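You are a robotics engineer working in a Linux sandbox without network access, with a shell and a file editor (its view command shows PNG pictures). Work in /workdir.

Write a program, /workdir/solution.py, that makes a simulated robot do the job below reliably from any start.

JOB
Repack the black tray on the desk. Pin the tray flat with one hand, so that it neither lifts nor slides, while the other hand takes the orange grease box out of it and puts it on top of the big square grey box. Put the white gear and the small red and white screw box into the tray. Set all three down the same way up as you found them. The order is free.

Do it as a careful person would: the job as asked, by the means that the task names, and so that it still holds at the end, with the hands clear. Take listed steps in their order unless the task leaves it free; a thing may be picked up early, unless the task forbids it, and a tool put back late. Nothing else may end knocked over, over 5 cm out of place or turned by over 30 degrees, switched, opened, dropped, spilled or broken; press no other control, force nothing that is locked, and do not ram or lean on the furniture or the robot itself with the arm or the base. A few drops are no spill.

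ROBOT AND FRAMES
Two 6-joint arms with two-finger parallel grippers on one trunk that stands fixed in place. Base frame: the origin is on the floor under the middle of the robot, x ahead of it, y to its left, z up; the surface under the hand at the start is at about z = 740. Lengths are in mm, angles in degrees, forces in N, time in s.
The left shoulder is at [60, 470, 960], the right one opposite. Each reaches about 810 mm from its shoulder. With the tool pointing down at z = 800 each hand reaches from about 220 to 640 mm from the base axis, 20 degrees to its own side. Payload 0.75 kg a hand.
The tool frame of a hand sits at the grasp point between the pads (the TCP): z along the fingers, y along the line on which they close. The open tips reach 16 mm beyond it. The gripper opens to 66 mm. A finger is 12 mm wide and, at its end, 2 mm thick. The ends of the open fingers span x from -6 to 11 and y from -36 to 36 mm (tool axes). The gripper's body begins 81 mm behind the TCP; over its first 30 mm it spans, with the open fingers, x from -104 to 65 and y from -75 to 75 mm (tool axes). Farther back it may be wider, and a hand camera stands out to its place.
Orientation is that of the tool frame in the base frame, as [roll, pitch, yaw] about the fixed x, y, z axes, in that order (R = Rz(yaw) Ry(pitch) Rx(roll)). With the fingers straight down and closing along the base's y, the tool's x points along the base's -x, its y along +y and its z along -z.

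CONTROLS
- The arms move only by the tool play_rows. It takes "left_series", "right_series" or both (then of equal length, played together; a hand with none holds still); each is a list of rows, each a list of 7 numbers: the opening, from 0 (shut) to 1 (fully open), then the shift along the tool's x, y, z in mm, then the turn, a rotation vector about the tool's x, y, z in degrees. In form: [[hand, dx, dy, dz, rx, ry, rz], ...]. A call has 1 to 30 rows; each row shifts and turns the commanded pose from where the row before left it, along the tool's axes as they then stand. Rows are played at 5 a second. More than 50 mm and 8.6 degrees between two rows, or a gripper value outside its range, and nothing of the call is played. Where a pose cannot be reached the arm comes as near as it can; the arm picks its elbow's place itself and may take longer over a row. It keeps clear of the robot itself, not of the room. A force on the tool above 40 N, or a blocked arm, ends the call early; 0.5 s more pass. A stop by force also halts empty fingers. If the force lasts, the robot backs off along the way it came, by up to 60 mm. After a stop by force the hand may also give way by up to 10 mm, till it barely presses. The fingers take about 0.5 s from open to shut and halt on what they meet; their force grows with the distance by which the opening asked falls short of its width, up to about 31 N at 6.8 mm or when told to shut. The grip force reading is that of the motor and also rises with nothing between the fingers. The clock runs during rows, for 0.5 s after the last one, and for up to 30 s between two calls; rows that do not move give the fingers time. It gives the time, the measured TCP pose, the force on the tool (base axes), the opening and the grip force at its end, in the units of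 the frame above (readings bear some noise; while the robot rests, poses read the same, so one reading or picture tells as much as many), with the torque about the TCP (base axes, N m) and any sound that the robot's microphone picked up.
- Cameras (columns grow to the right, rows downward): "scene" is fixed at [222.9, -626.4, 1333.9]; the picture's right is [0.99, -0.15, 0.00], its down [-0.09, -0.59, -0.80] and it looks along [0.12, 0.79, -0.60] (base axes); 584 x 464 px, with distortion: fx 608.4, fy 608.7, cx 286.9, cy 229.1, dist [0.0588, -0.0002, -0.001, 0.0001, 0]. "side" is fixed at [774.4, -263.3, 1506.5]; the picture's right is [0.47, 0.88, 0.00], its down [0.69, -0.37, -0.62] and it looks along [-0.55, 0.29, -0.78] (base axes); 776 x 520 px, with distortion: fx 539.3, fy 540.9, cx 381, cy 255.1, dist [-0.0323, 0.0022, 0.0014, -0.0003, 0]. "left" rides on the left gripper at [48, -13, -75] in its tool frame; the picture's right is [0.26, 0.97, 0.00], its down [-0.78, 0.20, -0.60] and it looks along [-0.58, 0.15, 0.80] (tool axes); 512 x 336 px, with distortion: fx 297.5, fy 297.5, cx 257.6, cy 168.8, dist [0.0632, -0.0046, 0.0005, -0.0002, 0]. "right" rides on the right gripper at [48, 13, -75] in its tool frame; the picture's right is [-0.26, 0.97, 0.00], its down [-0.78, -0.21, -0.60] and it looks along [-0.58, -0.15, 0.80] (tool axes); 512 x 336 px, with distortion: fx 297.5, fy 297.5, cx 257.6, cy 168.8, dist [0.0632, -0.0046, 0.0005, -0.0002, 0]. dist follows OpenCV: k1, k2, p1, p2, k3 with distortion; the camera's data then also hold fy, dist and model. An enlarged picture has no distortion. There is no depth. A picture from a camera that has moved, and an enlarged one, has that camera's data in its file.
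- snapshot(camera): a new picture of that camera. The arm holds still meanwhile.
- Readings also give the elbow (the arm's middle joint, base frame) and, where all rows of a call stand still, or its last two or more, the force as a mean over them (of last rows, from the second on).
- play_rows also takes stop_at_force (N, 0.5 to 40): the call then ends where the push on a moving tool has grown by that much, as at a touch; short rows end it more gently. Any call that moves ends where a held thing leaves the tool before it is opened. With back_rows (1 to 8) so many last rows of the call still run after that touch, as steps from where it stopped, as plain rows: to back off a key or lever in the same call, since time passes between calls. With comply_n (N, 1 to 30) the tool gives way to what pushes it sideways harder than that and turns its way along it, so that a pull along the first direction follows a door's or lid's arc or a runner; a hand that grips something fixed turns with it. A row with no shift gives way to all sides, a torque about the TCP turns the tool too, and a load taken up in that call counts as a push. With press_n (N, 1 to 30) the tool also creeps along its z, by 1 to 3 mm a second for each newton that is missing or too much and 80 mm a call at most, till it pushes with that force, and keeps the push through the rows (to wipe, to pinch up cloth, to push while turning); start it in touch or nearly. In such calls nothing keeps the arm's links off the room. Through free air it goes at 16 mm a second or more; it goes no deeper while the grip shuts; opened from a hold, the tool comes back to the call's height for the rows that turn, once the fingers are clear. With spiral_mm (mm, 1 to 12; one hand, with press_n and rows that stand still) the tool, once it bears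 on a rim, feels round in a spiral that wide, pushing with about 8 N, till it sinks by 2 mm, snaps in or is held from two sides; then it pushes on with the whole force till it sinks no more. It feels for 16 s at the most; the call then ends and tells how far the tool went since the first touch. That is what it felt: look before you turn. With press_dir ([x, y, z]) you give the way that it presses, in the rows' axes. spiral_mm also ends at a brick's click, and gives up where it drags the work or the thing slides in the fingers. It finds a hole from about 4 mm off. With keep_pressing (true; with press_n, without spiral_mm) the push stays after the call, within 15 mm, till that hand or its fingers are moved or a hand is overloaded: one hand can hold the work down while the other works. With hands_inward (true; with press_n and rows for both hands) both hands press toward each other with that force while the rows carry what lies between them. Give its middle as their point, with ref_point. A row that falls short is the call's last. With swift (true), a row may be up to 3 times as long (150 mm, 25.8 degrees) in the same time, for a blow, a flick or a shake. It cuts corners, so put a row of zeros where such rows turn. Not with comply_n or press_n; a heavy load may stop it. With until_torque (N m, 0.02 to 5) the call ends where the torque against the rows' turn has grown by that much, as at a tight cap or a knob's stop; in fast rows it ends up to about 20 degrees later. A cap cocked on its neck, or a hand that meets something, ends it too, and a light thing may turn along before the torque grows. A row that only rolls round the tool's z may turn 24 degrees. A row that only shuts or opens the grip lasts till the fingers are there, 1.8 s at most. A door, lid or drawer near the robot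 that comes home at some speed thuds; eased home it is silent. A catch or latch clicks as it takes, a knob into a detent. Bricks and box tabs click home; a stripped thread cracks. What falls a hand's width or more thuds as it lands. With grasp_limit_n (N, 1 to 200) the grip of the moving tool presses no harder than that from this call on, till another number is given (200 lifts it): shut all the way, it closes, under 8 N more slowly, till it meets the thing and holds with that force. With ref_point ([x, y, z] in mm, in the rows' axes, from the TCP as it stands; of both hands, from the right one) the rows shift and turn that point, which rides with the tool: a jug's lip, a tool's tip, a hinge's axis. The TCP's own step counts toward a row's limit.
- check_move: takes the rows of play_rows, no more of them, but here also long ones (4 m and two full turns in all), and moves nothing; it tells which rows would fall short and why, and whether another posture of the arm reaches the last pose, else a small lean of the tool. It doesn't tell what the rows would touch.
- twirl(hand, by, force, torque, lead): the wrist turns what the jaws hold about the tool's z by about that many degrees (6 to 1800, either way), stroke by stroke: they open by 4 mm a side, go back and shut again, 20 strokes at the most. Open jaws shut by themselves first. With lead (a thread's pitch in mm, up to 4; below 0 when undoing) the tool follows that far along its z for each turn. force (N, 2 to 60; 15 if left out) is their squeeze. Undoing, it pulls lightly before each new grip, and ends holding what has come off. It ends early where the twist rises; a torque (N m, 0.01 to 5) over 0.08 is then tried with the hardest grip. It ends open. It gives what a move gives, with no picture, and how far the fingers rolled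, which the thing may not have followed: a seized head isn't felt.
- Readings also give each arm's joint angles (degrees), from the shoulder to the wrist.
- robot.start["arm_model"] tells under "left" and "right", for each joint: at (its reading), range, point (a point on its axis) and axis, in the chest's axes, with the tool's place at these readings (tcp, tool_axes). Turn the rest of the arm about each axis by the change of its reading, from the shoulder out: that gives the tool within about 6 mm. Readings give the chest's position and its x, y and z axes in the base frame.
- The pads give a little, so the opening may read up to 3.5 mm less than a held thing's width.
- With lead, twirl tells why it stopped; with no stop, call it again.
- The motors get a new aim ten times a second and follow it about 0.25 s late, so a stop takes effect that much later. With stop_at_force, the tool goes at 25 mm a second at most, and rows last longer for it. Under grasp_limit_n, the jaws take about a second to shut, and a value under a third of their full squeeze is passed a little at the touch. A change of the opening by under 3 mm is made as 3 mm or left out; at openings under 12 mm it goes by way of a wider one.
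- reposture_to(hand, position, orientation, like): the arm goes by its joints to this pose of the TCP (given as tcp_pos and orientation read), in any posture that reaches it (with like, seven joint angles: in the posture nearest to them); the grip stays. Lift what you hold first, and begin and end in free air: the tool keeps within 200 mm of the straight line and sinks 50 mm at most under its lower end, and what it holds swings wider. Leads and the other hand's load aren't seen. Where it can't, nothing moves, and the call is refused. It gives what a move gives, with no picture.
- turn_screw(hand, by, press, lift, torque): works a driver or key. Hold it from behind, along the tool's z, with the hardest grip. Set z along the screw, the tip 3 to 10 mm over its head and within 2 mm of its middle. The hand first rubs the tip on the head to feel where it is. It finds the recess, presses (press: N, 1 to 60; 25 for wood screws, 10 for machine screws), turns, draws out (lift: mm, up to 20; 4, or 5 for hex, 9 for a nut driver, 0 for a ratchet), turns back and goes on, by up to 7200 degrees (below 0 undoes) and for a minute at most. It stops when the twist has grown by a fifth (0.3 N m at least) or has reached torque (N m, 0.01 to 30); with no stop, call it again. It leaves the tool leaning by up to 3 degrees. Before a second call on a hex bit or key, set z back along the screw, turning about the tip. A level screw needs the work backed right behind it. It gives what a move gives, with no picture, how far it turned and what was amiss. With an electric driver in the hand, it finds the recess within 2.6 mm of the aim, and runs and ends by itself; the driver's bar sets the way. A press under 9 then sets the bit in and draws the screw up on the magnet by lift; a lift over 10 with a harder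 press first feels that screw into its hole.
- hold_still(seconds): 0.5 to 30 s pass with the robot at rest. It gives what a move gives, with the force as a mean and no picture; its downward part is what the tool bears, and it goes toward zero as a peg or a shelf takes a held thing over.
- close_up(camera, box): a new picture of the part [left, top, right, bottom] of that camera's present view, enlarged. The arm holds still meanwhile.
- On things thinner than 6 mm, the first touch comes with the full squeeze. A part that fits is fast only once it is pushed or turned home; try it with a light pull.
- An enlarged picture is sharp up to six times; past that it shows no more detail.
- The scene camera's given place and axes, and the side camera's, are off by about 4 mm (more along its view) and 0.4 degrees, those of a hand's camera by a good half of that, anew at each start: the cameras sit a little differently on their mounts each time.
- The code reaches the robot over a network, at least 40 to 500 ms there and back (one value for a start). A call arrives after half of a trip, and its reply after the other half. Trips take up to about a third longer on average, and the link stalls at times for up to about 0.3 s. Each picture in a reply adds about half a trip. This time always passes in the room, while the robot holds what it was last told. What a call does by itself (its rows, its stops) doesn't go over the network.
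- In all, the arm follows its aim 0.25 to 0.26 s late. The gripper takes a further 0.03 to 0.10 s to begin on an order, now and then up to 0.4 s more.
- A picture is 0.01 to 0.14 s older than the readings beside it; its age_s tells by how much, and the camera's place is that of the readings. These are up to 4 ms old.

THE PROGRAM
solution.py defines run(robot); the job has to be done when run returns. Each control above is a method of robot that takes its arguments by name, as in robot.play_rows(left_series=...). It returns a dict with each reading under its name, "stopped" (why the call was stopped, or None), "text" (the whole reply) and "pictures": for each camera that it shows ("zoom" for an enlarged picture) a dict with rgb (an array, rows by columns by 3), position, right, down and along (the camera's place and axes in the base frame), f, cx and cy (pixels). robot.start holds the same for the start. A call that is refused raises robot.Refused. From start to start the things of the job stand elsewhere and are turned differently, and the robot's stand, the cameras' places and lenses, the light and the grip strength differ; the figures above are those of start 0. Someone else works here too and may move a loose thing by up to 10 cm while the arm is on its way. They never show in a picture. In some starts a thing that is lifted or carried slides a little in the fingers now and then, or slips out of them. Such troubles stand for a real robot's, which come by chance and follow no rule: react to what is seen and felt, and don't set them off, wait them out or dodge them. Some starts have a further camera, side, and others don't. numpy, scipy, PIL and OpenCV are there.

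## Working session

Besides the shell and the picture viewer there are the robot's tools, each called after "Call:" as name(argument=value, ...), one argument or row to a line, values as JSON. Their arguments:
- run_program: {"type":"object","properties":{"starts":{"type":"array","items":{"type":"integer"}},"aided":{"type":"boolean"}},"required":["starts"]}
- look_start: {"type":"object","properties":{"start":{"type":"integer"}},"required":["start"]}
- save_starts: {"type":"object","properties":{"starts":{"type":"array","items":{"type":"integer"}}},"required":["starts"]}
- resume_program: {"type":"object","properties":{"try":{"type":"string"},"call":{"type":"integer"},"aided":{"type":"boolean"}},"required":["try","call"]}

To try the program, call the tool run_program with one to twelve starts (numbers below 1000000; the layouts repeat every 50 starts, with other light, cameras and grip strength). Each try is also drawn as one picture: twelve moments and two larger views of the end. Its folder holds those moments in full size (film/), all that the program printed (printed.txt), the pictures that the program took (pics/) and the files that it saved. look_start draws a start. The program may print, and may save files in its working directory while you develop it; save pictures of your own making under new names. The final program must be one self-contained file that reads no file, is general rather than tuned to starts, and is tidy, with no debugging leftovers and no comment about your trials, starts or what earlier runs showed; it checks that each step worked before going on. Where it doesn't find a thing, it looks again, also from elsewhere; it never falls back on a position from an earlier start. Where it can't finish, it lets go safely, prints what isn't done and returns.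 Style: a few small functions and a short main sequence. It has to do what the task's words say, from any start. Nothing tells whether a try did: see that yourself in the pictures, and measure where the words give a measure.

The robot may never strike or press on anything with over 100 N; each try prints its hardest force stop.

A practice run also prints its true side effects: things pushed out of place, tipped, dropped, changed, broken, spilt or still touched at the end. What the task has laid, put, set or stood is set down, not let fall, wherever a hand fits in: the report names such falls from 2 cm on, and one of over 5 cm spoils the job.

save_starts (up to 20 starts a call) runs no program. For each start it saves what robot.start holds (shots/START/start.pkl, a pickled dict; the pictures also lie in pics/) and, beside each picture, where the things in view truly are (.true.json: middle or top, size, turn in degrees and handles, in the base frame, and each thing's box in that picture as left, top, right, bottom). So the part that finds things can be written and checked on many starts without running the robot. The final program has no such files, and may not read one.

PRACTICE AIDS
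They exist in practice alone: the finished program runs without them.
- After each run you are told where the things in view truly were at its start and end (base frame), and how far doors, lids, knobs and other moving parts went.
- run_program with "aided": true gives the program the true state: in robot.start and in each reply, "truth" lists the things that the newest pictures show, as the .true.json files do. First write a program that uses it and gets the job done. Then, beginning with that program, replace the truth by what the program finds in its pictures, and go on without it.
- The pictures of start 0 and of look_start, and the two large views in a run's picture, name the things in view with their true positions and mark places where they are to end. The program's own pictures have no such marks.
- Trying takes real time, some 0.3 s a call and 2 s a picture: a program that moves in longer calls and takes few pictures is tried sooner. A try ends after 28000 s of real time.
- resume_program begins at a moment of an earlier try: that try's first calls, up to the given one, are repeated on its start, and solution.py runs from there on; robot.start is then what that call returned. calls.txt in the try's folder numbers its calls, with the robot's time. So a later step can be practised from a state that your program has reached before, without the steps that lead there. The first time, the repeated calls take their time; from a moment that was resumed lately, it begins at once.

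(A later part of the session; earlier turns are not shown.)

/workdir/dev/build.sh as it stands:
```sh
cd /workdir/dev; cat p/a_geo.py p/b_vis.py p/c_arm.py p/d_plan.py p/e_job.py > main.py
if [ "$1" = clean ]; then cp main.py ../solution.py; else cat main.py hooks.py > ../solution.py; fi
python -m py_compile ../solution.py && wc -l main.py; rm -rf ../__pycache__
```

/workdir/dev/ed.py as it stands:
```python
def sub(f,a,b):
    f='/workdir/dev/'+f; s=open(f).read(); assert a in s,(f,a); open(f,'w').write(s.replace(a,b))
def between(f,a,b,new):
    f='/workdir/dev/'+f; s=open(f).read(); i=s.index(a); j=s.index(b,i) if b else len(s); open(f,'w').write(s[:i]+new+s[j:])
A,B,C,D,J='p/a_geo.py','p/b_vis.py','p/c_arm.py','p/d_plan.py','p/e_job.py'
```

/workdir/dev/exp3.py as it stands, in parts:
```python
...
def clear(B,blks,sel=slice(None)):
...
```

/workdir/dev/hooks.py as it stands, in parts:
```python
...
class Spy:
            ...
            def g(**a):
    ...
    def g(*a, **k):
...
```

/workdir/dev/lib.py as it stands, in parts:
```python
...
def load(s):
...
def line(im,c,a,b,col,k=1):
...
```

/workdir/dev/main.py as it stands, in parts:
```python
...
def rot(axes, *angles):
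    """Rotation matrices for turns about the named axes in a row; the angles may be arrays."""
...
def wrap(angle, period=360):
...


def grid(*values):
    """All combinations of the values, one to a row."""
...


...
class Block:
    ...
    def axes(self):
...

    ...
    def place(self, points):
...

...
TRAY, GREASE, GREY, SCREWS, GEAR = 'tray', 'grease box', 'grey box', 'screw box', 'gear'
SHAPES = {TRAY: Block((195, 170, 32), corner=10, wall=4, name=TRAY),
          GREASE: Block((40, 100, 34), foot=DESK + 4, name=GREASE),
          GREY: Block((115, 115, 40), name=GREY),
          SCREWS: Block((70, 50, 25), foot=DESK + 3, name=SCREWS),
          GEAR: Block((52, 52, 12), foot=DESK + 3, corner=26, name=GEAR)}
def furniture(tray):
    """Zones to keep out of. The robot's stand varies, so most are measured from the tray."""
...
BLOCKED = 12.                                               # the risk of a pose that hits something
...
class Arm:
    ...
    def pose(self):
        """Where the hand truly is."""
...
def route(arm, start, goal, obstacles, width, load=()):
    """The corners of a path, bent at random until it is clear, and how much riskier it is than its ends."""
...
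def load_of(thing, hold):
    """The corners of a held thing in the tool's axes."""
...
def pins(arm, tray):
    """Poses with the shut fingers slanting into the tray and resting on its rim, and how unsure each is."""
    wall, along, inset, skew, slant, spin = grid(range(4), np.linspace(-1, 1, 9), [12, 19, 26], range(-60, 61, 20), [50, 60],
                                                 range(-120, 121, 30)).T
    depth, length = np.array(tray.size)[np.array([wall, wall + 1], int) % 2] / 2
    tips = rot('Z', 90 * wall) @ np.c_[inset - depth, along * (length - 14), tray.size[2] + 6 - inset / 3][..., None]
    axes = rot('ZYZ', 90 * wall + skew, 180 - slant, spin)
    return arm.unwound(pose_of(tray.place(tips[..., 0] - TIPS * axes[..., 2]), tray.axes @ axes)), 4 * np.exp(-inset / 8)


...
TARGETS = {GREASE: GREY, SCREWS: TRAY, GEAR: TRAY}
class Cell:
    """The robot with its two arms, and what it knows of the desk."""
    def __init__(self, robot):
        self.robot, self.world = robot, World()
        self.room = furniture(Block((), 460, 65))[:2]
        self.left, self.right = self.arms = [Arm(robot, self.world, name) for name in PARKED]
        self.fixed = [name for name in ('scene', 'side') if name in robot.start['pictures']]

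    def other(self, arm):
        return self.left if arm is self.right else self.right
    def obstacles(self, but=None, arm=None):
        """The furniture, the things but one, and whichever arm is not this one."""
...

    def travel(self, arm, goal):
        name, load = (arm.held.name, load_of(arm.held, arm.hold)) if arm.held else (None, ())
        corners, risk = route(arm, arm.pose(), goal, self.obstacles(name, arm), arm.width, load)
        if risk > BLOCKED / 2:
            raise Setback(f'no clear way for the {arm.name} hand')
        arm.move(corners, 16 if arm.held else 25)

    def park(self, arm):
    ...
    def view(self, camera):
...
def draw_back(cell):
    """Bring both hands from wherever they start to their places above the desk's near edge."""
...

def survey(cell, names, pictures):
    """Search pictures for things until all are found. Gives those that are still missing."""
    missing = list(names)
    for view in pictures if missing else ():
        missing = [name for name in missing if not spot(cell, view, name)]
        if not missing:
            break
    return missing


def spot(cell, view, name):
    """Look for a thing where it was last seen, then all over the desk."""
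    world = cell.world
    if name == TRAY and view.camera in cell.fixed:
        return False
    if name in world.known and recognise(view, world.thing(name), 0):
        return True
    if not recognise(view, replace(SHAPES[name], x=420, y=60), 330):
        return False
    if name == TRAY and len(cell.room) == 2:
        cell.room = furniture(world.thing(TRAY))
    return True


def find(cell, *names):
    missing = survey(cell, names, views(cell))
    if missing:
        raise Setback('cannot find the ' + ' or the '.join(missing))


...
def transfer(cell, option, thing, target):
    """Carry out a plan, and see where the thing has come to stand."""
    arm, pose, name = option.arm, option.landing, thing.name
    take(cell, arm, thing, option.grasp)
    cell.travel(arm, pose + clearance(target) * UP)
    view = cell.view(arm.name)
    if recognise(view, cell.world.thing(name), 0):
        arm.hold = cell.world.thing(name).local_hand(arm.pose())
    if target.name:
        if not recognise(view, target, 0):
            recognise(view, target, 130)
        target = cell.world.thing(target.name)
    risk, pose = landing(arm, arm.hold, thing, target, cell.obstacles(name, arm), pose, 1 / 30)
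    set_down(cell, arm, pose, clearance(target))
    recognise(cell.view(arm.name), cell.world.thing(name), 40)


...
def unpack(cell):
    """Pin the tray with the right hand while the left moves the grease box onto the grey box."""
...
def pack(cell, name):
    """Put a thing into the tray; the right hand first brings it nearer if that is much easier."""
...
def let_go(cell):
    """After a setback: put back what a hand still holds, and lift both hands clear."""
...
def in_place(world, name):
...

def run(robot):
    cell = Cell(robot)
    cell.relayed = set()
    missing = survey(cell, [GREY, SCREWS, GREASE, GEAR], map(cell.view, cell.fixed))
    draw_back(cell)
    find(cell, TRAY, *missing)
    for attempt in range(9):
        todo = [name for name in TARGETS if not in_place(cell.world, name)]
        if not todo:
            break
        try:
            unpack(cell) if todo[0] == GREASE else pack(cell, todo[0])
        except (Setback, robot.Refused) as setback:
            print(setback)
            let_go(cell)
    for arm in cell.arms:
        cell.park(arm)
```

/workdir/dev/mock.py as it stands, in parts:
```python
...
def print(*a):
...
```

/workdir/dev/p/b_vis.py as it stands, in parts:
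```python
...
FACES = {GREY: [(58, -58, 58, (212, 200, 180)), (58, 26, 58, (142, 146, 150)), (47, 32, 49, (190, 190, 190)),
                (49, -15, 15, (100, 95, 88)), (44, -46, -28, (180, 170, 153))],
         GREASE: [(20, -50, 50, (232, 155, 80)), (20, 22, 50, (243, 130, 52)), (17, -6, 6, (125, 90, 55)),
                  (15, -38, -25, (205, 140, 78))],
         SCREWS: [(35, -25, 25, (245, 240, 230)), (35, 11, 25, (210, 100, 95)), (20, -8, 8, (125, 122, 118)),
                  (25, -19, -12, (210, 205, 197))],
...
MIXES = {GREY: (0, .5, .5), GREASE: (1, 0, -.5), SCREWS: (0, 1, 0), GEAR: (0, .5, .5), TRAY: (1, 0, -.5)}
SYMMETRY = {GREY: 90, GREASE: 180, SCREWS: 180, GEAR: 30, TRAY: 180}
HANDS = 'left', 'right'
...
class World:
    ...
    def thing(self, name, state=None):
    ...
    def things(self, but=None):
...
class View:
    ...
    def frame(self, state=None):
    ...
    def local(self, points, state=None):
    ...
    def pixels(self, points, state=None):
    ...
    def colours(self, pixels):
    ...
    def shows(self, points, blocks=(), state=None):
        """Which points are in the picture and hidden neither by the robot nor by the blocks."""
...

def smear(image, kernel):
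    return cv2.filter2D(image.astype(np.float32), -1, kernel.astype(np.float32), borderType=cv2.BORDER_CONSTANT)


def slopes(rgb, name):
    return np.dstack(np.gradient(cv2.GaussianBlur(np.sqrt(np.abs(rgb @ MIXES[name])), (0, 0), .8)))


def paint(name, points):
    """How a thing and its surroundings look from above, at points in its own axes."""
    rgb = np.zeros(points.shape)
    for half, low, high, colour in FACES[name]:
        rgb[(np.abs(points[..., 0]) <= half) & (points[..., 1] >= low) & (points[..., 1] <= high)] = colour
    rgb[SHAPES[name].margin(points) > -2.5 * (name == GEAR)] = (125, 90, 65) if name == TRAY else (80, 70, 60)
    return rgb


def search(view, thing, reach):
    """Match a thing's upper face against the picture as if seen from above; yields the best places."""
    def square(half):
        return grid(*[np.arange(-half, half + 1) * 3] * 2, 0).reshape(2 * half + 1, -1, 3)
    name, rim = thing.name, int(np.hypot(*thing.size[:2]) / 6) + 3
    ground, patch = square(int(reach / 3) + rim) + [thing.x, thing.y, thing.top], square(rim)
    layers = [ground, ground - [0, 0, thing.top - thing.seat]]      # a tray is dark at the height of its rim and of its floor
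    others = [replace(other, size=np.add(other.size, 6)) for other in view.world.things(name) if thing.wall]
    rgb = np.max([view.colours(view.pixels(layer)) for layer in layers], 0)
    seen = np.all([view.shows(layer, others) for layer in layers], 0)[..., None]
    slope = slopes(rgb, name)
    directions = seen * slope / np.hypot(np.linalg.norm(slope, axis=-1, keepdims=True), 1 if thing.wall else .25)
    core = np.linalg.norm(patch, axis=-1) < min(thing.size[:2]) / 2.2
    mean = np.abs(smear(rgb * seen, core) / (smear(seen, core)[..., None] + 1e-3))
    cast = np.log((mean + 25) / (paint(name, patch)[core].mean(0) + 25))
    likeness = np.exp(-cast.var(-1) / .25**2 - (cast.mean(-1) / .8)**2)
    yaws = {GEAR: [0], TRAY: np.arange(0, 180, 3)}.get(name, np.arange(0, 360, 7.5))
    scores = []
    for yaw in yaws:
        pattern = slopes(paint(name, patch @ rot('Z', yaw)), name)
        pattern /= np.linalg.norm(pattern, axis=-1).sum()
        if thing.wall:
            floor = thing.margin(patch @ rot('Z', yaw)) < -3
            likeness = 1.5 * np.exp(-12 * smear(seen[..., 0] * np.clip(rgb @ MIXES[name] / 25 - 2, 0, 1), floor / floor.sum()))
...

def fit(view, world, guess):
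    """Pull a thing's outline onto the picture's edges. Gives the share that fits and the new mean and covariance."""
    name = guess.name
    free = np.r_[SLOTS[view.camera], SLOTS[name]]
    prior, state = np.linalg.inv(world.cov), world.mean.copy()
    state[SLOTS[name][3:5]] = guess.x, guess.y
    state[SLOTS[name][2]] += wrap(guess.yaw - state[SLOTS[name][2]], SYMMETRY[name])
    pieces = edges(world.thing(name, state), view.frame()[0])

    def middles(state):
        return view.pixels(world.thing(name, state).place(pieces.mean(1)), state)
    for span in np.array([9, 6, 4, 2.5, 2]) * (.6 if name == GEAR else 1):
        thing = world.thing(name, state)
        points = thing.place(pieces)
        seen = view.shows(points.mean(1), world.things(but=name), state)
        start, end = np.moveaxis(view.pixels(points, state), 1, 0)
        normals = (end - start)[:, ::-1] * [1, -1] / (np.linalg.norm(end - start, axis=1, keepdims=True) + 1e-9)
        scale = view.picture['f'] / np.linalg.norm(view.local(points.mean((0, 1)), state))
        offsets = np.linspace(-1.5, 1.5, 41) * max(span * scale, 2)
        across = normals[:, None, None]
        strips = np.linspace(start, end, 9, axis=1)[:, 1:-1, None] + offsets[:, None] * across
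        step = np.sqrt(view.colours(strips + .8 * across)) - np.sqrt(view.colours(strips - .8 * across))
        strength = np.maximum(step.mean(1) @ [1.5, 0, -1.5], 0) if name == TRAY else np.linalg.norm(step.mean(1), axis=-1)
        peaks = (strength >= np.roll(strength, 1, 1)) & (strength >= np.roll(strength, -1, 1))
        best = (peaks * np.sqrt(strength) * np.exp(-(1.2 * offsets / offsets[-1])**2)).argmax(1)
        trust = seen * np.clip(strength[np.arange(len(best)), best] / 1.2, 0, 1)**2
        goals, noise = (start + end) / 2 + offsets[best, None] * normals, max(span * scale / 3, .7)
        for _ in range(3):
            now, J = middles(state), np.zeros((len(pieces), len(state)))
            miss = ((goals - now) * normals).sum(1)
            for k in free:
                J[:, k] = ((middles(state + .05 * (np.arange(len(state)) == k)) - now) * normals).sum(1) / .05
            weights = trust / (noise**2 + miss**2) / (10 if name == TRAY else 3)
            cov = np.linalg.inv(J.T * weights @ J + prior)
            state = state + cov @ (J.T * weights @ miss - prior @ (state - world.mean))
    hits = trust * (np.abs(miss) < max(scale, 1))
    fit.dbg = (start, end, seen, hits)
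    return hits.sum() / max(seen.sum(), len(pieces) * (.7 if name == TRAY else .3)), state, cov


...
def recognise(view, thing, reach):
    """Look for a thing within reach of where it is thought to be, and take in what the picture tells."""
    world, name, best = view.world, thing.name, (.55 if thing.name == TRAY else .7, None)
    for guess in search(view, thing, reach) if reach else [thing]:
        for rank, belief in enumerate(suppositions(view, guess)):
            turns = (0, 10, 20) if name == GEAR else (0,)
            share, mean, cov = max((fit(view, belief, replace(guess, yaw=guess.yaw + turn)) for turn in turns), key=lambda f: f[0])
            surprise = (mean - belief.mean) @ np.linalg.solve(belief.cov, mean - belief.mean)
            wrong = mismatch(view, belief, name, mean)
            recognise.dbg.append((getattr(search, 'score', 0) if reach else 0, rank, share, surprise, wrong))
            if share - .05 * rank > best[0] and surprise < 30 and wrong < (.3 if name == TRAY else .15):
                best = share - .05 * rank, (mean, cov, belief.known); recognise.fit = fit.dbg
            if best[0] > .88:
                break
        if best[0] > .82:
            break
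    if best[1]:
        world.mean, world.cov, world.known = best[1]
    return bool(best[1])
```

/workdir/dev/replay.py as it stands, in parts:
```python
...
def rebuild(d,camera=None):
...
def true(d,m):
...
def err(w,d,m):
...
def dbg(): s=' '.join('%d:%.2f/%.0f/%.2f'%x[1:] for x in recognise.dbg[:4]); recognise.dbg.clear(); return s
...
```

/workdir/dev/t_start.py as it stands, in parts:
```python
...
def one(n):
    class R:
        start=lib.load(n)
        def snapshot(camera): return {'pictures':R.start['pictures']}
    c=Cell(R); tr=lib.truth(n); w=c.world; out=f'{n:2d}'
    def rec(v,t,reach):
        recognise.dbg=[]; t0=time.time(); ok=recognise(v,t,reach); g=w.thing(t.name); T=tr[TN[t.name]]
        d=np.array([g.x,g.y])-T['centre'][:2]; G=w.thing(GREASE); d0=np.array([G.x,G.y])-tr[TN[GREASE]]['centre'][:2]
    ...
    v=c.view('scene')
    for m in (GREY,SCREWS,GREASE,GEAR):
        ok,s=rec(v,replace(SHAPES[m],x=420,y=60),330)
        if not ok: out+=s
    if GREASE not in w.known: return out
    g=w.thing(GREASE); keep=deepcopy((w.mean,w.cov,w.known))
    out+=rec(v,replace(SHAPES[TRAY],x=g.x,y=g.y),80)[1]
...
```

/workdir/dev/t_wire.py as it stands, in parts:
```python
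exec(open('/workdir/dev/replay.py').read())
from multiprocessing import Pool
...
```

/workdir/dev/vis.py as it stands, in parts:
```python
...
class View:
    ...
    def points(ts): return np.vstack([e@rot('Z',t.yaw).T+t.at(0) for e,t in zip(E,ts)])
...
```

```bash
cd /workdir/dev; export OMP_NUM_THREADS=1 OPENBLAS_NUM_THREADS=1; cp -r p p_old2; python - <<'E'
from ed import *
between(B,'def smear(image, kernel):','def fit(view, world, guess):','''def smear(image, kernel):
    return cv2.filter2D(image.astype(np.float32), -1, kernel.astype(np.float32), borderType=cv2.BORDER_CONSTANT)


def slopes(image):
    """The gradient of a picture, as complex numbers."""
    down, right = np.gradient(cv2.GaussianBlur(image, (0, 0), .8), axis=(0, 1))
    return down + 1j * right


def overlap(field, pattern):
    return smear(field.real, pattern.real) + smear(field.imag, pattern.imag)


def paint(name, points):
    """How a thing and its surroundings look from above, at points in its own axes."""
    rgb = np.zeros(points.shape)
    for half, low, high, colour in FACES[name]:
        rgb[(np.abs(points[..., 0]) <= half) & (points[..., 1] >= low) & (points[..., 1] <= high)] = colour
    rgb[SHAPES[name].margin(points) > -2.5 * (name == GEAR)] = 80, 70, 60
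    return rgb


def match_face(view, thing, ground, patch, yaws):
    """For each yaw, a map of how well the print on a thing's upper face fits."""
    def outlines(rgb):
        return slopes(np.sqrt(np.abs(rgb @ MIXES[thing.name])))
    rgb, seen = view.colours(view.pixels(ground)), view.shows(ground)
    directions = seen * outlines(rgb) / np.hypot(np.abs(outlines(rgb)), .25)
    core = np.linalg.norm(patch, axis=-1) < min(thing.size[:2]) / 2.2
    mean = np.abs(smear(rgb * seen[..., None], core) / (smear(seen, core)[..., None] + 1e-3))
    cast = np.log((mean + 25) / (paint(thing.name, patch)[core].mean(0) + 25))
    likeness = np.exp(-cast.var(-1) / .25**2 - (cast.mean(-1) / .8)**2)
    for yaw in yaws:
        pattern = outlines(paint(thing.name, patch @ rot('Z', yaw)))
        yield likeness * overlap(directions, pattern / np.abs(pattern).sum())


def match_walls(view, tray, ground, patch, yaws):
    """For each yaw, a map of how well the upper and lower edges of the tray's walls fit round a dark floor."""
    others = view.world.things(but=TRAY)
    lines, bright = 0, 1
    for layer in ground, ground - [0, 0, tray.top - tray.seat]:
        rgb, seen = view.colours(view.pixels(layer)), view.shows(layer, others)
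        slope = slopes(np.log(rgb + 10))
        lines += seen * (slope**2).mean(-1) / ((np.abs(slope)**2).mean(-1) + .04**2)
        bright = np.minimum(bright, seen * np.maximum(rgb @ MIXES[TRAY] / 25 - 2, 0))
    for yaw in yaws:
        margin = tray.margin(patch @ rot('Z', yaw))
        band, floor = np.exp(-(margin / 3 + 1)**2), margin < -6
        score = overlap(lines, band * (slopes(margin) / 3)**2 / band.sum() / 2) - smear(bright, floor / floor.sum())
        for box in others:      # of two near fits, take the one that has the grease box packed along a wall
            if box.name == GREASE and abs(wrap(box.yaw - yaw, 180)) < 5:
                score += .2 * np.exp(-((np.abs((box.origin - ground) @ rot('Z', yaw))[..., :2] - PACKED)**2).sum(-1) / 6**2)
        yield score


def search(view, thing, reach):
    """Match a thing against the picture as if seen from above; yields the best places."""
    def square(half):
        return grid(*[np.arange(-half, half + 1) * 3] * 2, 0).reshape(2 * half + 1, -1, 3)
    rim = int(np.hypot(*thing.size[:2]) / 6) + 3
    ground = square(int(reach / 3) + rim) + [thing.x, thing.y, thing.top]
    yaws = {GEAR: [0], TRAY: np.arange(0, 180, 3)}.get(thing.name, np.arange(0, 360, 7.5))
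    scores = np.array(list((match_walls if thing.wall else match_face)(view, thing, ground, square(rim), yaws)))
    scores, ground = scores[:, rim:-rim, rim:-rim], ground[rim:-rim, rim:-rim]
    for _ in range(1 if thing.wall else 3):
        k, i, j = np.unravel_index(scores.argmax(), scores.shape)
        search.score = scores[k, i, j]; search.all = getattr(search, 'all', []) + [(scores[k, i, j], ground[i, j, 0], ground[i, j, 1], yaws[k])]
        if scores[k, i, j] > .35:
            yield replace(thing, x=ground[i, j, 0], y=ground[i, j, 1], yaw=yaws[k])
        scores[:, np.linalg.norm(ground - ground[i, j], axis=-1) < 20] = 0


def edges(thing, eye):
    """Short pieces of a thing's upper and lower outline that can be seen from a point, clockwise in its own axes."""
    if thing.name == GEAR:
        angles = -(np.arange(0, 390, 30)[:, None] + [-10, -3.5, 3.5, 10]).ravel()[:49]
        lines = [np.resize([20.5, 26, 26, 20.5], (49, 1)) * rot('Z', angles)[..., 0]]
    else:
        halves = [(thing.size[k % 2] / 2, thing.size[1 - k % 2] / 2 - thing.corner) for k in range(4)]
        lines = [np.linspace([a, b, 0], [a, -b, 0], int(b / 5) + 1) @ rot('Z', -90 * k) for k, (a, b) in enumerate(halves)]
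    pieces = np.vstack([np.stack([line[:-1], line[1:]], 1) for line in lines])
    facing = np.cross(pieces[:, 1] - pieces[:, 0], thing.local(eye) - pieces[:, 0])[:, 2] > 0
    if not thing.wall:
        return np.vstack([pieces + [0, 0, thing.size[2]], pieces[facing]])
    inner = pieces * (1 - 2 * thing.wall / np.array(thing.size))
    return np.vstack([(pieces + inner) / 2 + [0, 0, thing.size[2]], pieces[facing] + [0, 0, 1], inner[~facing] + [0, 0, thing.wall]])


''')
sub(B,"SYMMETRY = {","PACKED = 62, 10     # how far from the tray's middle a box lies that is packed along an end wall\nSYMMETRY = {")
sub(B,"(.6 if name == GEAR else 1)","(.6 if guess.corner else 1)")
sub(B,"strength = np.maximum(step.mean(1) @ [1.5, 0, -1.5], 0) if name == TRAY else np.linalg.norm(step.mean(1), axis=-1)","strength = np.linalg.norm(step.mean(1), axis=-1) * (3 if name == TRAY else 1)")
sub(B,"hits = trust * (np.abs(miss) < max(scale, 1))","hits = trust * (np.abs(miss) < max(scale * (1 + guess.wall / 4), 1))")
sub(B,"len(pieces) * (.7 if name == TRAY else .3)","len(pieces) * (.6 if name == TRAY else .3)")
E
sh build.sh; cat > t_tray.py <<'E'
exec(open('/workdir/dev/replay.py').read())
from multiprocessing import Pool
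S=pickle.load(open('set.pkl','rb'))
if 'nopack' in sys.argv: PACKED=999,999
def one(d):
    v,_=rebuild(d); T=true(d,TRAY); vis=v.shows(T.place(edges(T,v.frame()[0]).mean(1))).mean()
    if vis<.3: return None
    search.all=[]; recognise.dbg.clear(); t0=time.time(); ok=recognise(v,replace(SHAPES[TRAY],x=T.x+37,y=T.y-41),130); s=search.all[0]; r=recognise.dbg[0] if recognise.dbg else [0]*5
    return d['tag'],d['camera'],vis,s[0],s[1]-T.x,s[2]-T.y,wrap(s[3]-T.yaw,180),r[2],r[4],ok,*(err(v.world,d,TRAY) if ok else [99]*3)
R=[r for r in Pool(2).map(one,S) if r]
for cam in ('scene','side','left','right'):
    Q=[r for r in R if r[1]==cam]; good=[r for r in Q if np.hypot(*r[10:12])<5 and abs(r[12])<2.5]
    if good: print(cam,len(good),'/',len(Q),'score',np.percentile([r[3] for r in good],[0,10,50])*100,'share',np.percentile([r[7] for r in good],[0,10,50])*100,'wrong',np.percentile([r[8] for r in good],[50,90,100])*100,'err',np.std([r[10:] for r in good],0))
    for r in Q:
        if r not in good or r[0][0]=='r': print('   %s v%.1f %.2f [%.0f %.0f %.0f] %.2f/%.2f'%(r[0],*r[2:9]),'OK [%.0f %.0f %.0f]'%r[10:] if r[9] else 'no')
E
time python t_tray.py
```

```text
998 main.py
scene 39 / 45 score [58.3 69.6 81.6] share [64.8 71.  86.6] wrong [18.8 28.2 29.8] err [1.6 1.  0.5]
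   1scene v0.5 0.50 [-5 1 3] 0.58/0.15 OK [-5 3 0]
   2scene v0.5 0.45 [-2 1 0] 0.44/0.20 no
   10scene v0.9 0.60 [1 4 0] 0.71/0.20 OK [-1 8 0]
   16scene v0.9 0.71 [-17 -2 -3] 0.46/0.31 no
   20scene v1.0 0.23 [10 -44 -90] 0.00/0.00 no
   37scene v1.0 0.23 [-5 1 3] 0.00/0.00 no
side 38 / 50 score [50.8 65.4 77.4] share [60.3 68.2 82.8] wrong [17.9 27.7 29.5] err [1.4 1.1 0.4]
   3side v0.7 0.63 [-5 1 3] 0.82/0.17 OK [-0 1 3]
   12side v1.0 0.09 [-83 -170 -90] 0.00/0.00 no
   21side v0.5 0.49 [-20 -2 0] 0.63/0.16 OK [-20 -4 0]
   33side v1.0 0.30 [-2 1 1] 0.00/0.00 no
   34side v1.0 0.29 [-2 1 0] 0.00/0.00 no
   37side v0.6 0.21 [4 -44 51] 0.00/0.00 no
   40side v1.0 0.22 [-2 1 0] 0.00/0.00 no
   41side v1.0 0.17 [-23 -119 -63] 0.00/0.00 no
   42side v1.0 0.17 [-23 -68 3] 0.00/0.00 no
   43side v0.4 0.41 [-5 1 3] 0.47/1.00 no
   45side v1.0 0.25 [-20 1 0] 0.00/0.00 no
   48side v1.0 0.22 [-41 -101 -69] 0.00/0.00 no
left 8 / 8 score [52.2 57.6 78.8] share [59.  65.  91.8] wrong [12.  16.6 21.1] err [1.8 1.2 0.6]
   r010_4 v1.0 0.85 [-2 1 0] 0.95/0.15 OK [1 1 0]
   r011_6 v1.0 0.85 [-2 1 0] 0.93/0.13 OK [2 1 1]
   r013_start32_4 v0.7 0.60 [-2 1 0] 0.91/0.08 OK [1 1 -1]
   r014_4 v0.9 0.77 [-2 1 0] 0.68/0.12 OK [-1 2 -0]
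   r014_5 v1.0 0.83 [-2 1 3] 0.81/0.11 OK [3 1 0]
right 1 / 1 score [65.7 65.7 65.7] share [93.5 93.5 93.5] wrong [16.4 16.4 16.4] err [0. 0. 0.]
   r011_7 v0.7 0.66 [-2 1 3] 0.93/0.16 OK [-0 1 1]
real	0m56.252s
user	1m36.445s
sys	0m7.628s
```

```bash
cd /workdir/dev; export OMP_NUM_THREADS=1 OPENBLAS_NUM_THREADS=1; cat > /tmp/y.py <<'E'
exec(open('/workdir/dev/replay.py').read())
S=pickle.load(open('/workdir/dev/set.pkl','rb')); o=[]
for d in S[:40]:
    v,_=rebuild(d); T=true(d,GREASE); g=next(search(v,T,30),None)
    if g: o.append(round(wrap(g.yaw-T.yaw)))
print(o)
E
python /tmp/y.py; cat ed.py; cat ../runs/014*/log.txt | cut -c1-220 | head -50
```

```text
[0, 0, 0, 0, 0, 0, 0, 0, 0, 0, 0, 0, 0, 0, 0, 0, 0, 0, 0, 0, 0, 0, 0, 0, 0, 1, 1, 0, 0, 0, 0, 0, 0, 0, 0, 0, 0, 0, 0, 0]
def sub(f,a,b):
    f='/workdir/dev/'+f; s=open(f).read(); assert a in s,(f,a); open(f,'w').write(s.replace(a,b))
def between(f,a,b,new):
    f='/workdir/dev/'+f; s=open(f).read(); i=s.index(a); j=s.index(b,i) if b else len(s); open(f,'w').write(s[:i]+new+s[j:])
A,B,C,D,J='p/a_geo.py','p/b_vis.py','p/c_arm.py','p/d_plan.py','p/e_job.py'
  1     0 see#1 scene grey box 330 OK (0.82 1 1.00 0 0.08) at [317 101 740 273] cam [-0.0 0.1 -0.0 0.0 -0.0 0.9] err [11.8 -5.2 -0.1 -0.2]
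  1     0 see#2 scene screw box 330 OK (0.90 1 1.00 0 0.09) at [335 -71 743 287] cam [-0.0 0.1 -0.0 0.0 -0.0 0.9] err [9.1 -6.2 0.0 -0.5]
  1     0 see#3 scene grease box 330 OK (0.91 1 0.96 0 0.06) at [490 46 744 269] cam [0.0 0.2 -0.0 0.1 -0.0 0.5] err [9.7 -8.5 0.1 -0.9]
  1     0 see#4 scene gear 330 OK (0.91 1 0.94 0 0.06) at [417 -164 743 8] cam [0.0 0.3 -0.0 0.1 -0.0 -0.1] err [5.0 -7.1 0.2 2.6]
  2     6   move l [240 300 1020 -50 0 0] off [-3.1 0.0 1.9 -0.0 0.0 0.9] F [8 -10 2] w 65.9 
  3    10   move r [240 -290 1020 50 0 0] off [-0.4 1.4 2.6 -0.0 -0.1 0.8] F [6 9 1] w 65.9 
  6    13   move l [260 90 940 0 0 5] off [3.6 2.5 -8.8 -0.3 1.2 -0.4] F [-5 14 -2] w 65.9 
  7    13 see#5 left tray 330 OK (0.97 1 0.52 1 0.20) (0.93 1 0.56 5 0.19) (0.69 1 0.81 4 0.21) at [480 169 740 89] cam [5.2 1.0 -0.1 -0.3 -0.2 8.5] err [-10.1 51.8 -0.2 -0.6]
  7    13 grip l 66.0 -> 65.9 force 0.0
  8    17   move l [268 82 939 0 -0 -10] off [-0.9 -0.7 1.3 0.1 -0.2 0.3] F [-9 13 -3] w 65.9 
  9    17 see#6 left grey box 130 NO (0.61 0 0.68 6 0.18) (0.61 1 0.63 2 0.18) (0.42 0 0.37 17 0.27) (0.42 1 0.46 0 0.28) (0.35 0 0.45 2 0.39) (0.35 1 0.41 1 0.39) 
 10    17 see#7 scene grey box 0 OK (0.00 0 0.98 0 0.09) at [314 101 740 273] cam [0.0 0.4 -0.0 0.1 -0.0 0.9] err [8.7 -5.4 -0.4 -0.3]
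 10    17 grip l 66.0 -> 65.9 force 0.1
 11    19   move l [268 83 939 0 -0 -10] off [0.7 -1.3 1.1 0.1 -0.3 -0.1] F [-1 1 4] w 65.9 
 12    19 see#8 left grey box 130 NO (0.64 0 0.69 6 0.18) (0.64 1 0.63 2 0.19) (0.42 0 0.42 17 0.28) (0.42 1 0.48 0 0.29) (0.38 0 0.43 3 0.40) (0.38 1 0.42 1 0.40) 
 13    19 see#9 scene grey box 0 OK (0.00 0 0.99 0 0.09) at [313 101 740 273] cam [0.0 0.4 -0.0 0.1 -0.0 1.6] err [8.4 -5.3 -0.4 -0.3]
 13    19 PRINT the left hand cannot see the grey box
 13    19 grip l 66.0 -> 65.9 force 0.1
 13    19 grip r 66.0 -> 65.9 force 0.0
 13    19 grip l 66.0 -> 65.9 force 0.1
 14    21   move l [267 83 939 -0 -0 -10] off [-0.5 2.6 -3.4 0.0 0.8 -0.0] F [6 -8 3] w 65.9 
 15    21 see#10 left grey box 130 OK (0.63 0 0.58 18 0.08) (0.63 1 0.69 17 0.08) at [298 104 741 273] cam [6.1 0.5 -0.2 -0.2 -0.3 -4.8] err [-7.1 -1.9 0.9 0.3]
 16    25   move l [240 300 1020 -50 0 0] off [-2.2 0.4 2.9 0.1 -0.8 1.4] F [9 -9 3] w 65.9 
 16    25 grip r 66.0 -> 65.9 force 0.0
 17    30   move r [430 -27 869 60 0 20] off [-4.0 -3.4 -13.6 -0.1 0.5 -1.4] F [-1 -3 4] w 65.9 
 18    30 see#11 right grease box 130 OK (0.88 0 0.69 6 0.08) at [482 50 744 269] cam [1.0 3.1 -4.9 5.5 -2.8 7.1] err [2.4 -5.1 -0.0 -0.6]
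 18    30 plan_pinned 5.4 pin [401 83 781 200 -42 -31] grasp [494 51 778 -181 5 7] land [297 116 815 -87 0 7]
 19    35 grip r 0 -> 0.0 force 20.6
 20    42   move r [401 83 826 200 -42 -31] off [2.9 -0.8 4.6 -5.5 1.8 2.9] F [-1 0 4] w 0.0 
 21    42   move r [401 83 811 200 -42 -31] off [2.4 -0.9 14.6 -5.5 1.7 2.9] F [-3 -5 6] w 0.0 
 22    44   move r [401 83 799 200 -42 -31] off [4.1 -1.8 21.3 -5.5 2.4 2.7] F [-8 -9 8] w 0.0 
 23    44 TRAY hover [490.0, 117.0, 756.0] -90.0 [740.0, 772.0] None [405.5 81.3 819.9 195.0 -39.1 -28.1] [-8 -9 8] pic 23
 24    45 press {'right_mean force': [-8.18, -9.8, 8.73], 'right_still pressing with': 8}
 24    45 press_down [406.0 81.8 810.8 193.9 -39.5 -27.3] F [-8 -10 9]
 24    45 PRINT the fingers missed the tray
 24    45 grip l 66.0 -> 65.9 force 0.1
 25    48   move r [406 82 860 194 -39 -27] off [1.8 2.0 2.3 1.7 -0.0 -1.9] F [0 1 -9] w 0.0 
 26    53   move r [240 -290 1020 50 0 0] off [-2.3 -1.9 2.6 0.1 0.3 1.7] F [8 10 2] w 0.0 
 26    53 grip l 66.0 -> 65.9 force 0.0
 27    56   move l [272 146 940 -80 -0 -10] off [2.7 0.8 -5.5 -0.1 -0.2 -1.3] F [-7 12 -2] w 65.9 
 28    56 see#12 left grey box 130 OK (0.80 0 0.97 4 0.08) at [298 103 741 274] cam [4.2 -0.8 0.3 1.8 3.5 -3.7] err [-7.3 -3.1 1.0 1.5]
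 29    59   move l [240 300 1020 -50 0 0] off [-2.1 0.7 4.1 -0.3 -0.3 0.9] F [8 -9 3] w 65.9 
 30    60 grip r 66.0 -> 65.9 force 0.1
 31    66   move r [417 -23 935 60 0 5] off [-1.4 1.5 -8.7 0.2 -0.1 -1.3] F [-18 -25 -6] w 65.9 
 32    66 see#13 right grease box 130 OK (0.88 0 0.98 2 0.08) at [482 50 744 269] cam [3.4 3.8 -3.1 2.0 -0.1 -2.4] err [2.3 -5.0 0.0 -0.6]
 32    66 plan_pinned 6.1 pin [401 83 778 209 -49 -41] grasp [490 50 779 -1 -0 7] land [304 98 816 -41 0 7]
 33    70 grip r 0 -> 0.0 force 20.6
 33    70 PRINT no clear way for the right hand
 33    70 grip l 66.0 -> 65.9 force 0.1
 34    77   move r [240 -290 1020 50 0 0] off [-1.3 -0.8 3.9 -0.5 -0.4 1.4] F [10 9 3] w 0.0 
```

```bash
cd /workdir/dev; export OMP_NUM_THREADS=1 OPENBLAS_NUM_THREADS=1; python - <<'E'
from ed import *
sub(B,"PACKED = 62, 10     # how far from the tray's middle a box lies that is packed along an end wall","PACKED = np.array([-62, 10, 0])     # the tray's middle, seen from a grease box that is packed along an end wall")
sub(B,"score += .2 * np.exp(-((np.abs((box.origin - ground) @ rot('Z', yaw))[..., :2] - PACKED)**2).sum(-1) / 6**2)","score += .2 * np.exp(-((ground - box.place(PACKED))[..., :2]**2).sum(-1) / 6**2)")
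sub(B,"if scores[k, i, j] > .35:","if scores[k, i, j] > (.5 if thing.wall else .35):")
sub(B,"wrong < (.3 if name == TRAY else .15)","wrong < (.4 if name == TRAY else .15)")
sub(B,"(.55 if thing.name == TRAY else .7, None)","(.62 if thing.wall else .7, None)")
sub(D,"tray.axes @ axes)), 4 * np.exp(-inset / 8)","tray.axes @ axes)), 6 * np.exp(tray.margin(tips[..., 0]) / 8)")
s=open('t_tray.py').read()
s=s.replace("PACKED=999,999","PACKED=np.array([999,999,0])").replace("x=T.x+37,y=T.y-41),130)","x=420,y=60),330)")
open('t_tray.py','w').write(s)
E
sh build.sh; time python t_tray.py
```

```text
998 main.py
scene 41 / 45 score [51.  67.7 80.9] share [64.8 74.8 85.2] wrong [18.8 27.6 28.7] err [0.6 1.  0.5]
   2scene v0.5 0.46 [-1 0 0] 0.00/0.00 no
   10scene v0.9 0.60 [-1 3 0] 0.71/0.20 OK [-1 8 0]
   20scene v1.0 0.27 [-34 -254 3] 0.00/0.00 no
   37scene v1.0 0.33 [-195 -204 -3] 0.00/0.00 no
side 38 / 50 score [51.4 63.1 77.4] share [65.6 73.5 85.4] wrong [17.  27.3 29.5] err [1.1 0.7 0.3]
   12side v1.0 0.30 [-15 -261 0] 0.00/0.00 no
   21side v0.5 0.49 [-1 -2 -3] 0.00/0.00 no
   32side v1.0 0.81 [0 -1 0] 0.60/0.20 no
   33side v1.0 0.32 [-177 -155 -89] 0.00/0.00 no
   34side v1.0 0.29 [0 -1 0] 0.00/0.00 no
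   37side v0.6 0.23 [-111 -243 84] 0.00/0.00 no
   40side v1.0 0.23 [-147 147 -66] 0.00/0.00 no
   41side v1.0 0.25 [54 -240 30] 0.00/0.00 no
   42side v1.0 0.26 [2 -246 -87] 0.00/0.00 no
   43side v0.4 0.41 [-1 0 0] 0.00/0.00 no
   45side v1.0 0.30 [74 -249 3] 0.00/0.00 no
   48side v1.0 0.34 [-193 -204 0] 0.00/0.00 no
left 7 / 8 score [63.4 67.6 81.4] share [77.9 82.5 89.9] wrong [11.7 13.5 14.5] err [1.2 0.3 0.3]
   39left v0.6 0.53 [-4 -2 1] 0.61/0.21 no
   r010_4 v1.0 0.85 [-1 0 0] 0.97/0.15 OK [1 1 0]
   r011_6 v1.0 0.82 [-1 0 0] 0.90/0.13 OK [2 1 0]
   r013_start32_4 v0.7 0.63 [0 -1 0] 0.90/0.08 OK [0 1 -1]
   r014_4 v0.9 0.76 [-1 0 0] 0.78/0.12 OK [-0 1 -0]
   r014_5 v1.0 0.88 [-1 0 3] 0.86/0.11 OK [4 1 0]
right 1 / 1 score [65.5 65.5 65.5] share [89.1 89.1 89.1] wrong [16.7 16.7 16.7] err [0. 0. 0.]
   r011_7 v0.7 0.65 [-1 0 3] 0.89/0.17 OK [-0 0 1]
real	2m5.101s
user	3m15.292s
sys	0m36.655s
```

```bash
cd /workdir/dev; export OMP_NUM_THREADS=1 OPENBLAS_NUM_THREADS=1; python - <<'E'
from ed import *
sub(J,"""        self.fixed = [name for name in ('scene', 'side') if name in robot.start['pictures']]
""","""        self.fixed = [name for name in ('scene', 'side') if name in robot.start['pictures']]
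        self.relayed = set()
""")
sub(J,"""    def travel(self, arm, goal):
        name, load = (arm.held.name, load_of(arm.held, arm.hold)) if arm.held else (None, ())
        corners, risk = route(arm, arm.pose(), goal, self.obstacles(name, arm), arm.width, load)
        if risk > BLOCKED / 2:""","""    def travel(self, arm, goal):
        name, load = (arm.held.name, load_of(arm.held, arm.hold)) if arm.held else (None, ())
        corners, risk = route(arm, arm.pose(), goal, self.obstacles(name, arm), arm.width, load)
        if risk > BLOCKED / 2:""")
between(J,"def survey(cell, names, pictures):","def find(cell","""def survey(cell, names, pictures):
    \"\"\"Search pictures for things until all are found. Gives those that are still missing.\"\"\"
    missing = list(names)
    for view in pictures if missing else ():
        for thing in cell.world.things() if view.camera in HANDS else ():
            if thing.name not in (*missing, TRAY) and view.shows(thing.place(thing.corners())).mean() > .6:
                recognise(view, thing, 45)
        missing = [name for name in missing if not spot(cell, view, name)]
        if not missing:
            break
    return missing


def spot(cell, view, name):
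    \"\"\"Look for a thing where it was last seen, then all over the desk.\"\"\"
    world = cell.world
    if name in world.known and recognise(view, world.thing(name), 20 * (name == TRAY)):
        return True
    if not recognise(view, replace(SHAPES[name], x=420, y=60), 330):
        return False
    if name == TRAY and len(cell.room) == 2:
        cell.room = furniture(world.thing(TRAY))
    return True


""")
sub(J,"""        if not recognise(view, target, 0):
            recognise(view, target, 130)
""","""        if target.wall or not recognise(view, target, 0):
            recognise(view, target, 130)
""")
between(J,"def run(robot):",None,"""def run(robot):
    cell = Cell(robot)
    missing = survey(cell, [GREY, SCREWS, GREASE, GEAR, TRAY], map(cell.view, cell.fixed))
    draw_back(cell)
    find(cell, *missing)
    for attempt in range(7):
        todo = [name for name in TARGETS if not in_place(cell.world, name)]
        if not todo:
            break
        try:
            unpack(cell) if todo[0] == GREASE else pack(cell, todo[0])
        except (Setback, robot.Refused) as setback:
            print(setback)
            let_go(cell)
    for arm in cell.arms:
        cell.park(arm)
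""")
E
sh build.sh; python smoke.py
```

```text
999 main.py
smoke: ok 103 lines
```

Call:
run_program(
  starts=[2,7,32],
  aided=true,
)

```text
start 2: the program ran to its end; ended at 179 s after 97 calls; force stops 0; side effects: none; picture: runs/015_start2/film.png
truly, at the start (base frame, mm): tool tray middle [490.0, 117.0, 756.0], turned -90.0 degrees; grease box middle [480.0, 55.0, 761.0], turned -90.0 degrees; hotend box middle [322.0, 211.0, 760.0], turned 12.0 degrees; printed gear middle [364.0, -84.0, 753.0], turned -90.0 degrees; tool tray top [490.0, 117.0, 744.0], turned -90.0 degrees; screw box middle [276.0, -57.0, 755.0], turned -114.0 degrees; printer door middle [425.0, 410.0, 1046.0], turned to 0.0 degrees (shut 0.0, open 115.0); bodkin middle [450.0, -14.0, 747.0], turned 5.0 degrees; printer stop button middle [423.0, 405.0, 821.0], slid to -0.0 (shut 0.0, open 3.0); ruler middle [530.0, -55.0, 745.0], turned -86.0 degrees; printer start button middle [423.0, 445.0, 821.0], slid to -0.0 (shut 0.0, open 3.0); decanter middle [685.0, 76.0, 999.0], turned -75.0 degrees; build plate middle [594.0, 425.0, 916.0], turned -90.0 degrees; desk vise crank middle [610.0, -324.0, 933.0], turned to 0.0 degrees (shut 0.0, open 360.0); printer heated bed middle [627.0, 425.0, 908.0], slid to -0.0 (shut 0.0, open 252.0); whisky stand middle [685.0, 76.0, 822.0], turned -90.0 degrees
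truly, at the end (base frame, mm): tool tray middle [490.0, 115.0, 756.0], turned -91.0 degrees; grease box middle [328.0, 214.0, 797.0], turned -121.0 degrees; hotend box middle [323.0, 211.0, 760.0], turned 12.0 degrees; printed gear middle [509.0, 66.0, 754.0], turned -89.0 degrees; tool tray top [490.0, 115.0, 744.0], turned -91.0 degrees; screw box middle [462.0, 153.0, 756.0], turned 92.0 degrees; printer door middle [425.0, 410.0, 1046.0], turned to 0.0 degrees (shut 0.0, open 115.0); printer start button middle [423.0, 445.0, 821.0], slid to -0.0 (shut 0.0, open 3.0); plush cat middle [387.0, -561.0, 853.0], turned -90.0 degrees; printer model dial middle [413.0, 510.0, 818.0], turned to -60.0 degrees (shut -60.0, open 60.0); desk vise crank middle [610.0, -324.0, 933.0], turned to 0.0 degrees (shut 0.0, open 360.0); bead head hook middle [626.0, -414.0, 927.0], turned -90.0 degrees; bodkin middle [450.0, -14.0, 747.0], turned 5.0 degrees
truly, parts that move: printer door turns from 0 (shut) to 115 (open) degrees: 0 at the start, 0 to 0 on the way, 0 at the end; printer stop button slides from 0 (shut) to 3 (open) mm: -0 at the start, -0 to -0 on the way, -0 at the end; printer start button slides from 0 (shut) to 3 (open) mm: -0 at the start, -0 to -0 on the way, -0 at the end; desk vise crank turns from 0 (shut) to 360 (open) degrees: 0 at the start, 0 to 0 on the way, 0 at the end; printer heated bed slides from 0 (shut) to 252 (open) mm: -0 at the start, -0 to -0 on the way, -0 at the end; salt lamp button slides from 0 (shut) to 3 (open) mm: -0 at the start, -0 to -0 on the way, -0 at the end; printer model dial turns from -60 (shut) to 60 (open) degrees: -60 at the start, -60 to -60 on the way, -60 at the end
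the gear is not under the left hand

start 7: the program ran to its end; ended at 159 s after 61 calls; force stops 0; side effects: none; picture: runs/015_start7/film.png
truly, at the start (base frame, mm): tool tray middle [490.0, 117.0, 756.0], turned -90.0 degrees; grease box middle [480.0, 55.0, 761.0], turned -90.0 degrees; hotend box middle [305.0, 106.0, 760.0], turned -87.0 degrees; printed gear middle [412.0, -157.0, 753.0], turned 95.0 degrees; tool tray top [490.0, 117.0, 744.0], turned -90.0 degrees; screw box middle [326.0, -65.0, 755.0], turned -72.0 degrees; bodkin middle [450.0, -14.0, 747.0], turned 5.0 degrees; printer door middle [425.0, 410.0, 1046.0], turned to 0.0 degrees (shut 0.0, open 115.0); desk vise crank middle [610.0, -324.0, 933.0], turned to 0.0 degrees (shut 0.0, open 360.0); decanter middle [685.0, 76.0, 999.0], turned -75.0 degrees; printer stop button middle [424.0, 405.0, 821.0], slid to -0.0 (shut 0.0, open 3.0); ruler middle [530.0, -55.0, 745.0], turned -86.0 degrees; decanter stopper middle [685.0, 78.0, 1104.0], turned -75.0 degrees; whisky glass middle [649.0, 46.0, 799.0], turned -90.0 degrees; whisky stand middle [685.0, 76.0, 822.0], turned -90.0 degrees; printer start button middle [424.0, 445.0, 821.0], slid to -0.0 (shut 0.0, open 3.0)
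truly, at the end (base frame, mm): tool tray middle [490.0, 117.0, 756.0], turned -90.0 degrees; grease box middle [480.0, 55.0, 761.0], turned -90.0 degrees; hotend box middle [305.0, 106.0, 760.0], turned -87.0 degrees; printed gear middle [412.0, -157.0, 753.0], turned 95.0 degrees; tool tray top [490.0, 117.0, 744.0], turned -90.0 degrees; screw box middle [326.0, -65.0, 755.0], turned -72.0 degrees; printer door middle [425.0, 410.0, 1046.0], turned to 0.0 degrees (shut 0.0, open 115.0); printer stop button middle [424.0, 405.0, 821.0], slid to -0.0 (shut 0.0, open 3.0); printer start button middle [424.0, 445.0, 821.0], slid to -0.0 (shut 0.0, open 3.0); printer model dial middle [413.0, 510.0, 818.0], turned to -60.0 degrees (shut -60.0, open 60.0); plush cat middle [387.0, -561.0, 853.0], turned -90.0 degrees; printer power switch middle [419.0, 575.0, 819.0], turned to -18.0 degrees (shut -18.0, open 18.0); desk vise crank middle [610.0, -324.0, 933.0], turned to 0.0 degrees (shut 0.0, open 360.0); build plate middle [594.0, 425.0, 916.0], turned -90.0 degrees; printer heated bed middle [627.0, 425.0, 908.0], slid to -0.0 (shut 0.0, open 252.0); bodkin middle [450.0, -14.0, 747.0], turned 5.0 degrees
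truly, parts that move: printer door turns from 0 (shut) to 115 (open) degrees: 0 at the start, 0 to 0 on the way, 0 at the end; desk vise crank turns from 0 (shut) to 360 (open) degrees: 0 at the start, 0 to 0 on the way, 0 at the end; printer stop button slides from 0 (shut) to 3 (open) mm: -0 at the start, -0 to -0 on the way, -0 at the end; printer start button slides from 0 (shut) to 3 (open) mm: -0 at the start, -0 to -0 on the way, -0 at the end; printer model dial turns from -60 (shut) to 60 (open) degrees: -60 at the start, -60 to -60 on the way, -60 at the end; printer power switch turns from -18 (shut) to 18 (open) degrees: -18 at the start, -18 to -18 on the way, -18 at the end; printer heated bed slides from 0 (shut) to 252 (open) mm: -0 at the start, -0 to -0 on the way, -0 at the end; salt lamp button slides from 0 (shut) to 3 (open) mm: -0 at the start, -0 to -0 on the way, -0 at the end
no clear way for the right hand
no clear way for the right hand
no clear way for the right hand
no clear way for the right hand
no clear way for the right hand
no clear way for the right hand
no clear way for the right hand

start 32: the program ran to its end; ended at 177 s after 62 calls; force stops 0; side effects: none; picture: runs/015_start32/film.png
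truly, at the start (base frame, mm): tool tray middle [540.0, 67.0, 756.0], turned -90.0 degrees; grease box middle [530.0, 5.0, 761.0], turned -90.0 degrees; hotend box middle [338.0, 158.0, 760.0], turned -169.0 degrees; printed gear middle [407.0, -196.0, 753.0], turned 180.0 degrees; tool tray top [540.0, 67.0, 744.0], turned -90.0 degrees; screw box middle [382.0, -75.0, 755.0], turned 95.0 degrees; printer door middle [475.0, 360.0, 1046.0], turned to 0.0 degrees (shut 0.0, open 115.0); bodkin middle [500.0, -64.0, 747.0], turned 5.0 degrees; desk vise crank middle [660.0, -374.0, 933.0], turned to 0.0 degrees (shut 0.0, open 360.0); printer start button middle [474.0, 395.0, 821.0], slid to -0.0 (shut 0.0, open 3.0); ruler middle [580.0, -105.0, 745.0], turned -86.0 degrees; desk vise cam lever middle [676.0, -407.0, 904.0], turned to -0.0 degrees (shut 0.0, open 70.0); build plate middle [644.0, 375.0, 916.0], turned -90.0 degrees; decanter middle [735.0, 26.0, 999.0], turned -75.0 degrees; plush cat middle [437.0, -611.0, 853.0], turned -90.0 degrees; bead head hook middle [676.0, -464.0, 927.0], turned -90.0 degrees
truly, at the end (base frame, mm): tool tray middle [540.0, 67.0, 756.0], turned -90.0 degrees; grease box middle [530.0, 5.0, 761.0], turned -90.0 degrees; hotend box middle [338.0, 158.0, 760.0], turned -169.0 degrees; printed gear middle [407.0, -196.0, 753.0], turned 180.0 degrees; tool tray top [540.0, 67.0, 744.0], turned -90.0 degrees; screw box middle [382.0, -75.0, 755.0], turned 95.0 degrees; printer door middle [475.0, 360.0, 1046.0], turned to 0.0 degrees (shut 0.0, open 115.0); printer stop button middle [474.0, 355.0, 821.0], slid to -0.0 (shut 0.0, open 3.0); printer start button middle [474.0, 395.0, 821.0], slid to -0.0 (shut 0.0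, open 3.0); printer model dial middle [463.0, 460.0, 818.0], turned to -60.0 degrees (shut -60.0, open 60.0); printer power switch middle [469.0, 525.0, 819.0], turned to -18.0 degrees (shut -18.0, open 18.0); plush cat middle [437.0, -611.0, 853.0], turned -90.0 degrees; build plate middle [644.0, 375.0, 916.0], turned -90.0 degrees; bodkin middle [500.0, -64.0, 747.0], turned 5.0 degrees; desk vise crank middle [660.0, -374.0, 933.0], turned to 0.0 degrees (shut 0.0, open 360.0)
truly, parts that move: printer door turns from 0 (shut) to 115 (open) degrees: 0 at the start, 0 to 0 on the way, 0 at the end; desk vise crank turns from 0 (shut) to 360 (open) degrees: 0 at the start, 0 to 0 on the way, 0 at the end; printer start button slides from 0 (shut) to 3 (open) mm: -0 at the start, -0 to -0 on the way, -0 at the end; desk vise cam lever turns from 0 (shut) to 70 (open) degrees: -0 at the start, -0 to -0 on the way, -0 at the end; printer heated bed slides from 0 (shut) to 252 (open) mm: -0 at the start, -0 to -0 on the way, -0 at the end; salt lamp button slides from 0 (shut) to 3 (open) mm: -0 at the start, -0 to -0 on the way, -0 at the end; printer stop button slides from 0 (shut) to 3 (open) mm: -0 at the start, -0 to -0 on the way, -0 at the end; printer model dial turns from -60 (shut) to 60 (open) degrees: -60 at the start, -60 to -60 on the way, -60 at the end
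no clear way for the right hand
no clear way for the right hand
no clear way for the right hand
no clear way for the right hand
no clear way for the right hand
no clear way for the right hand
no clear way for the right hand
```

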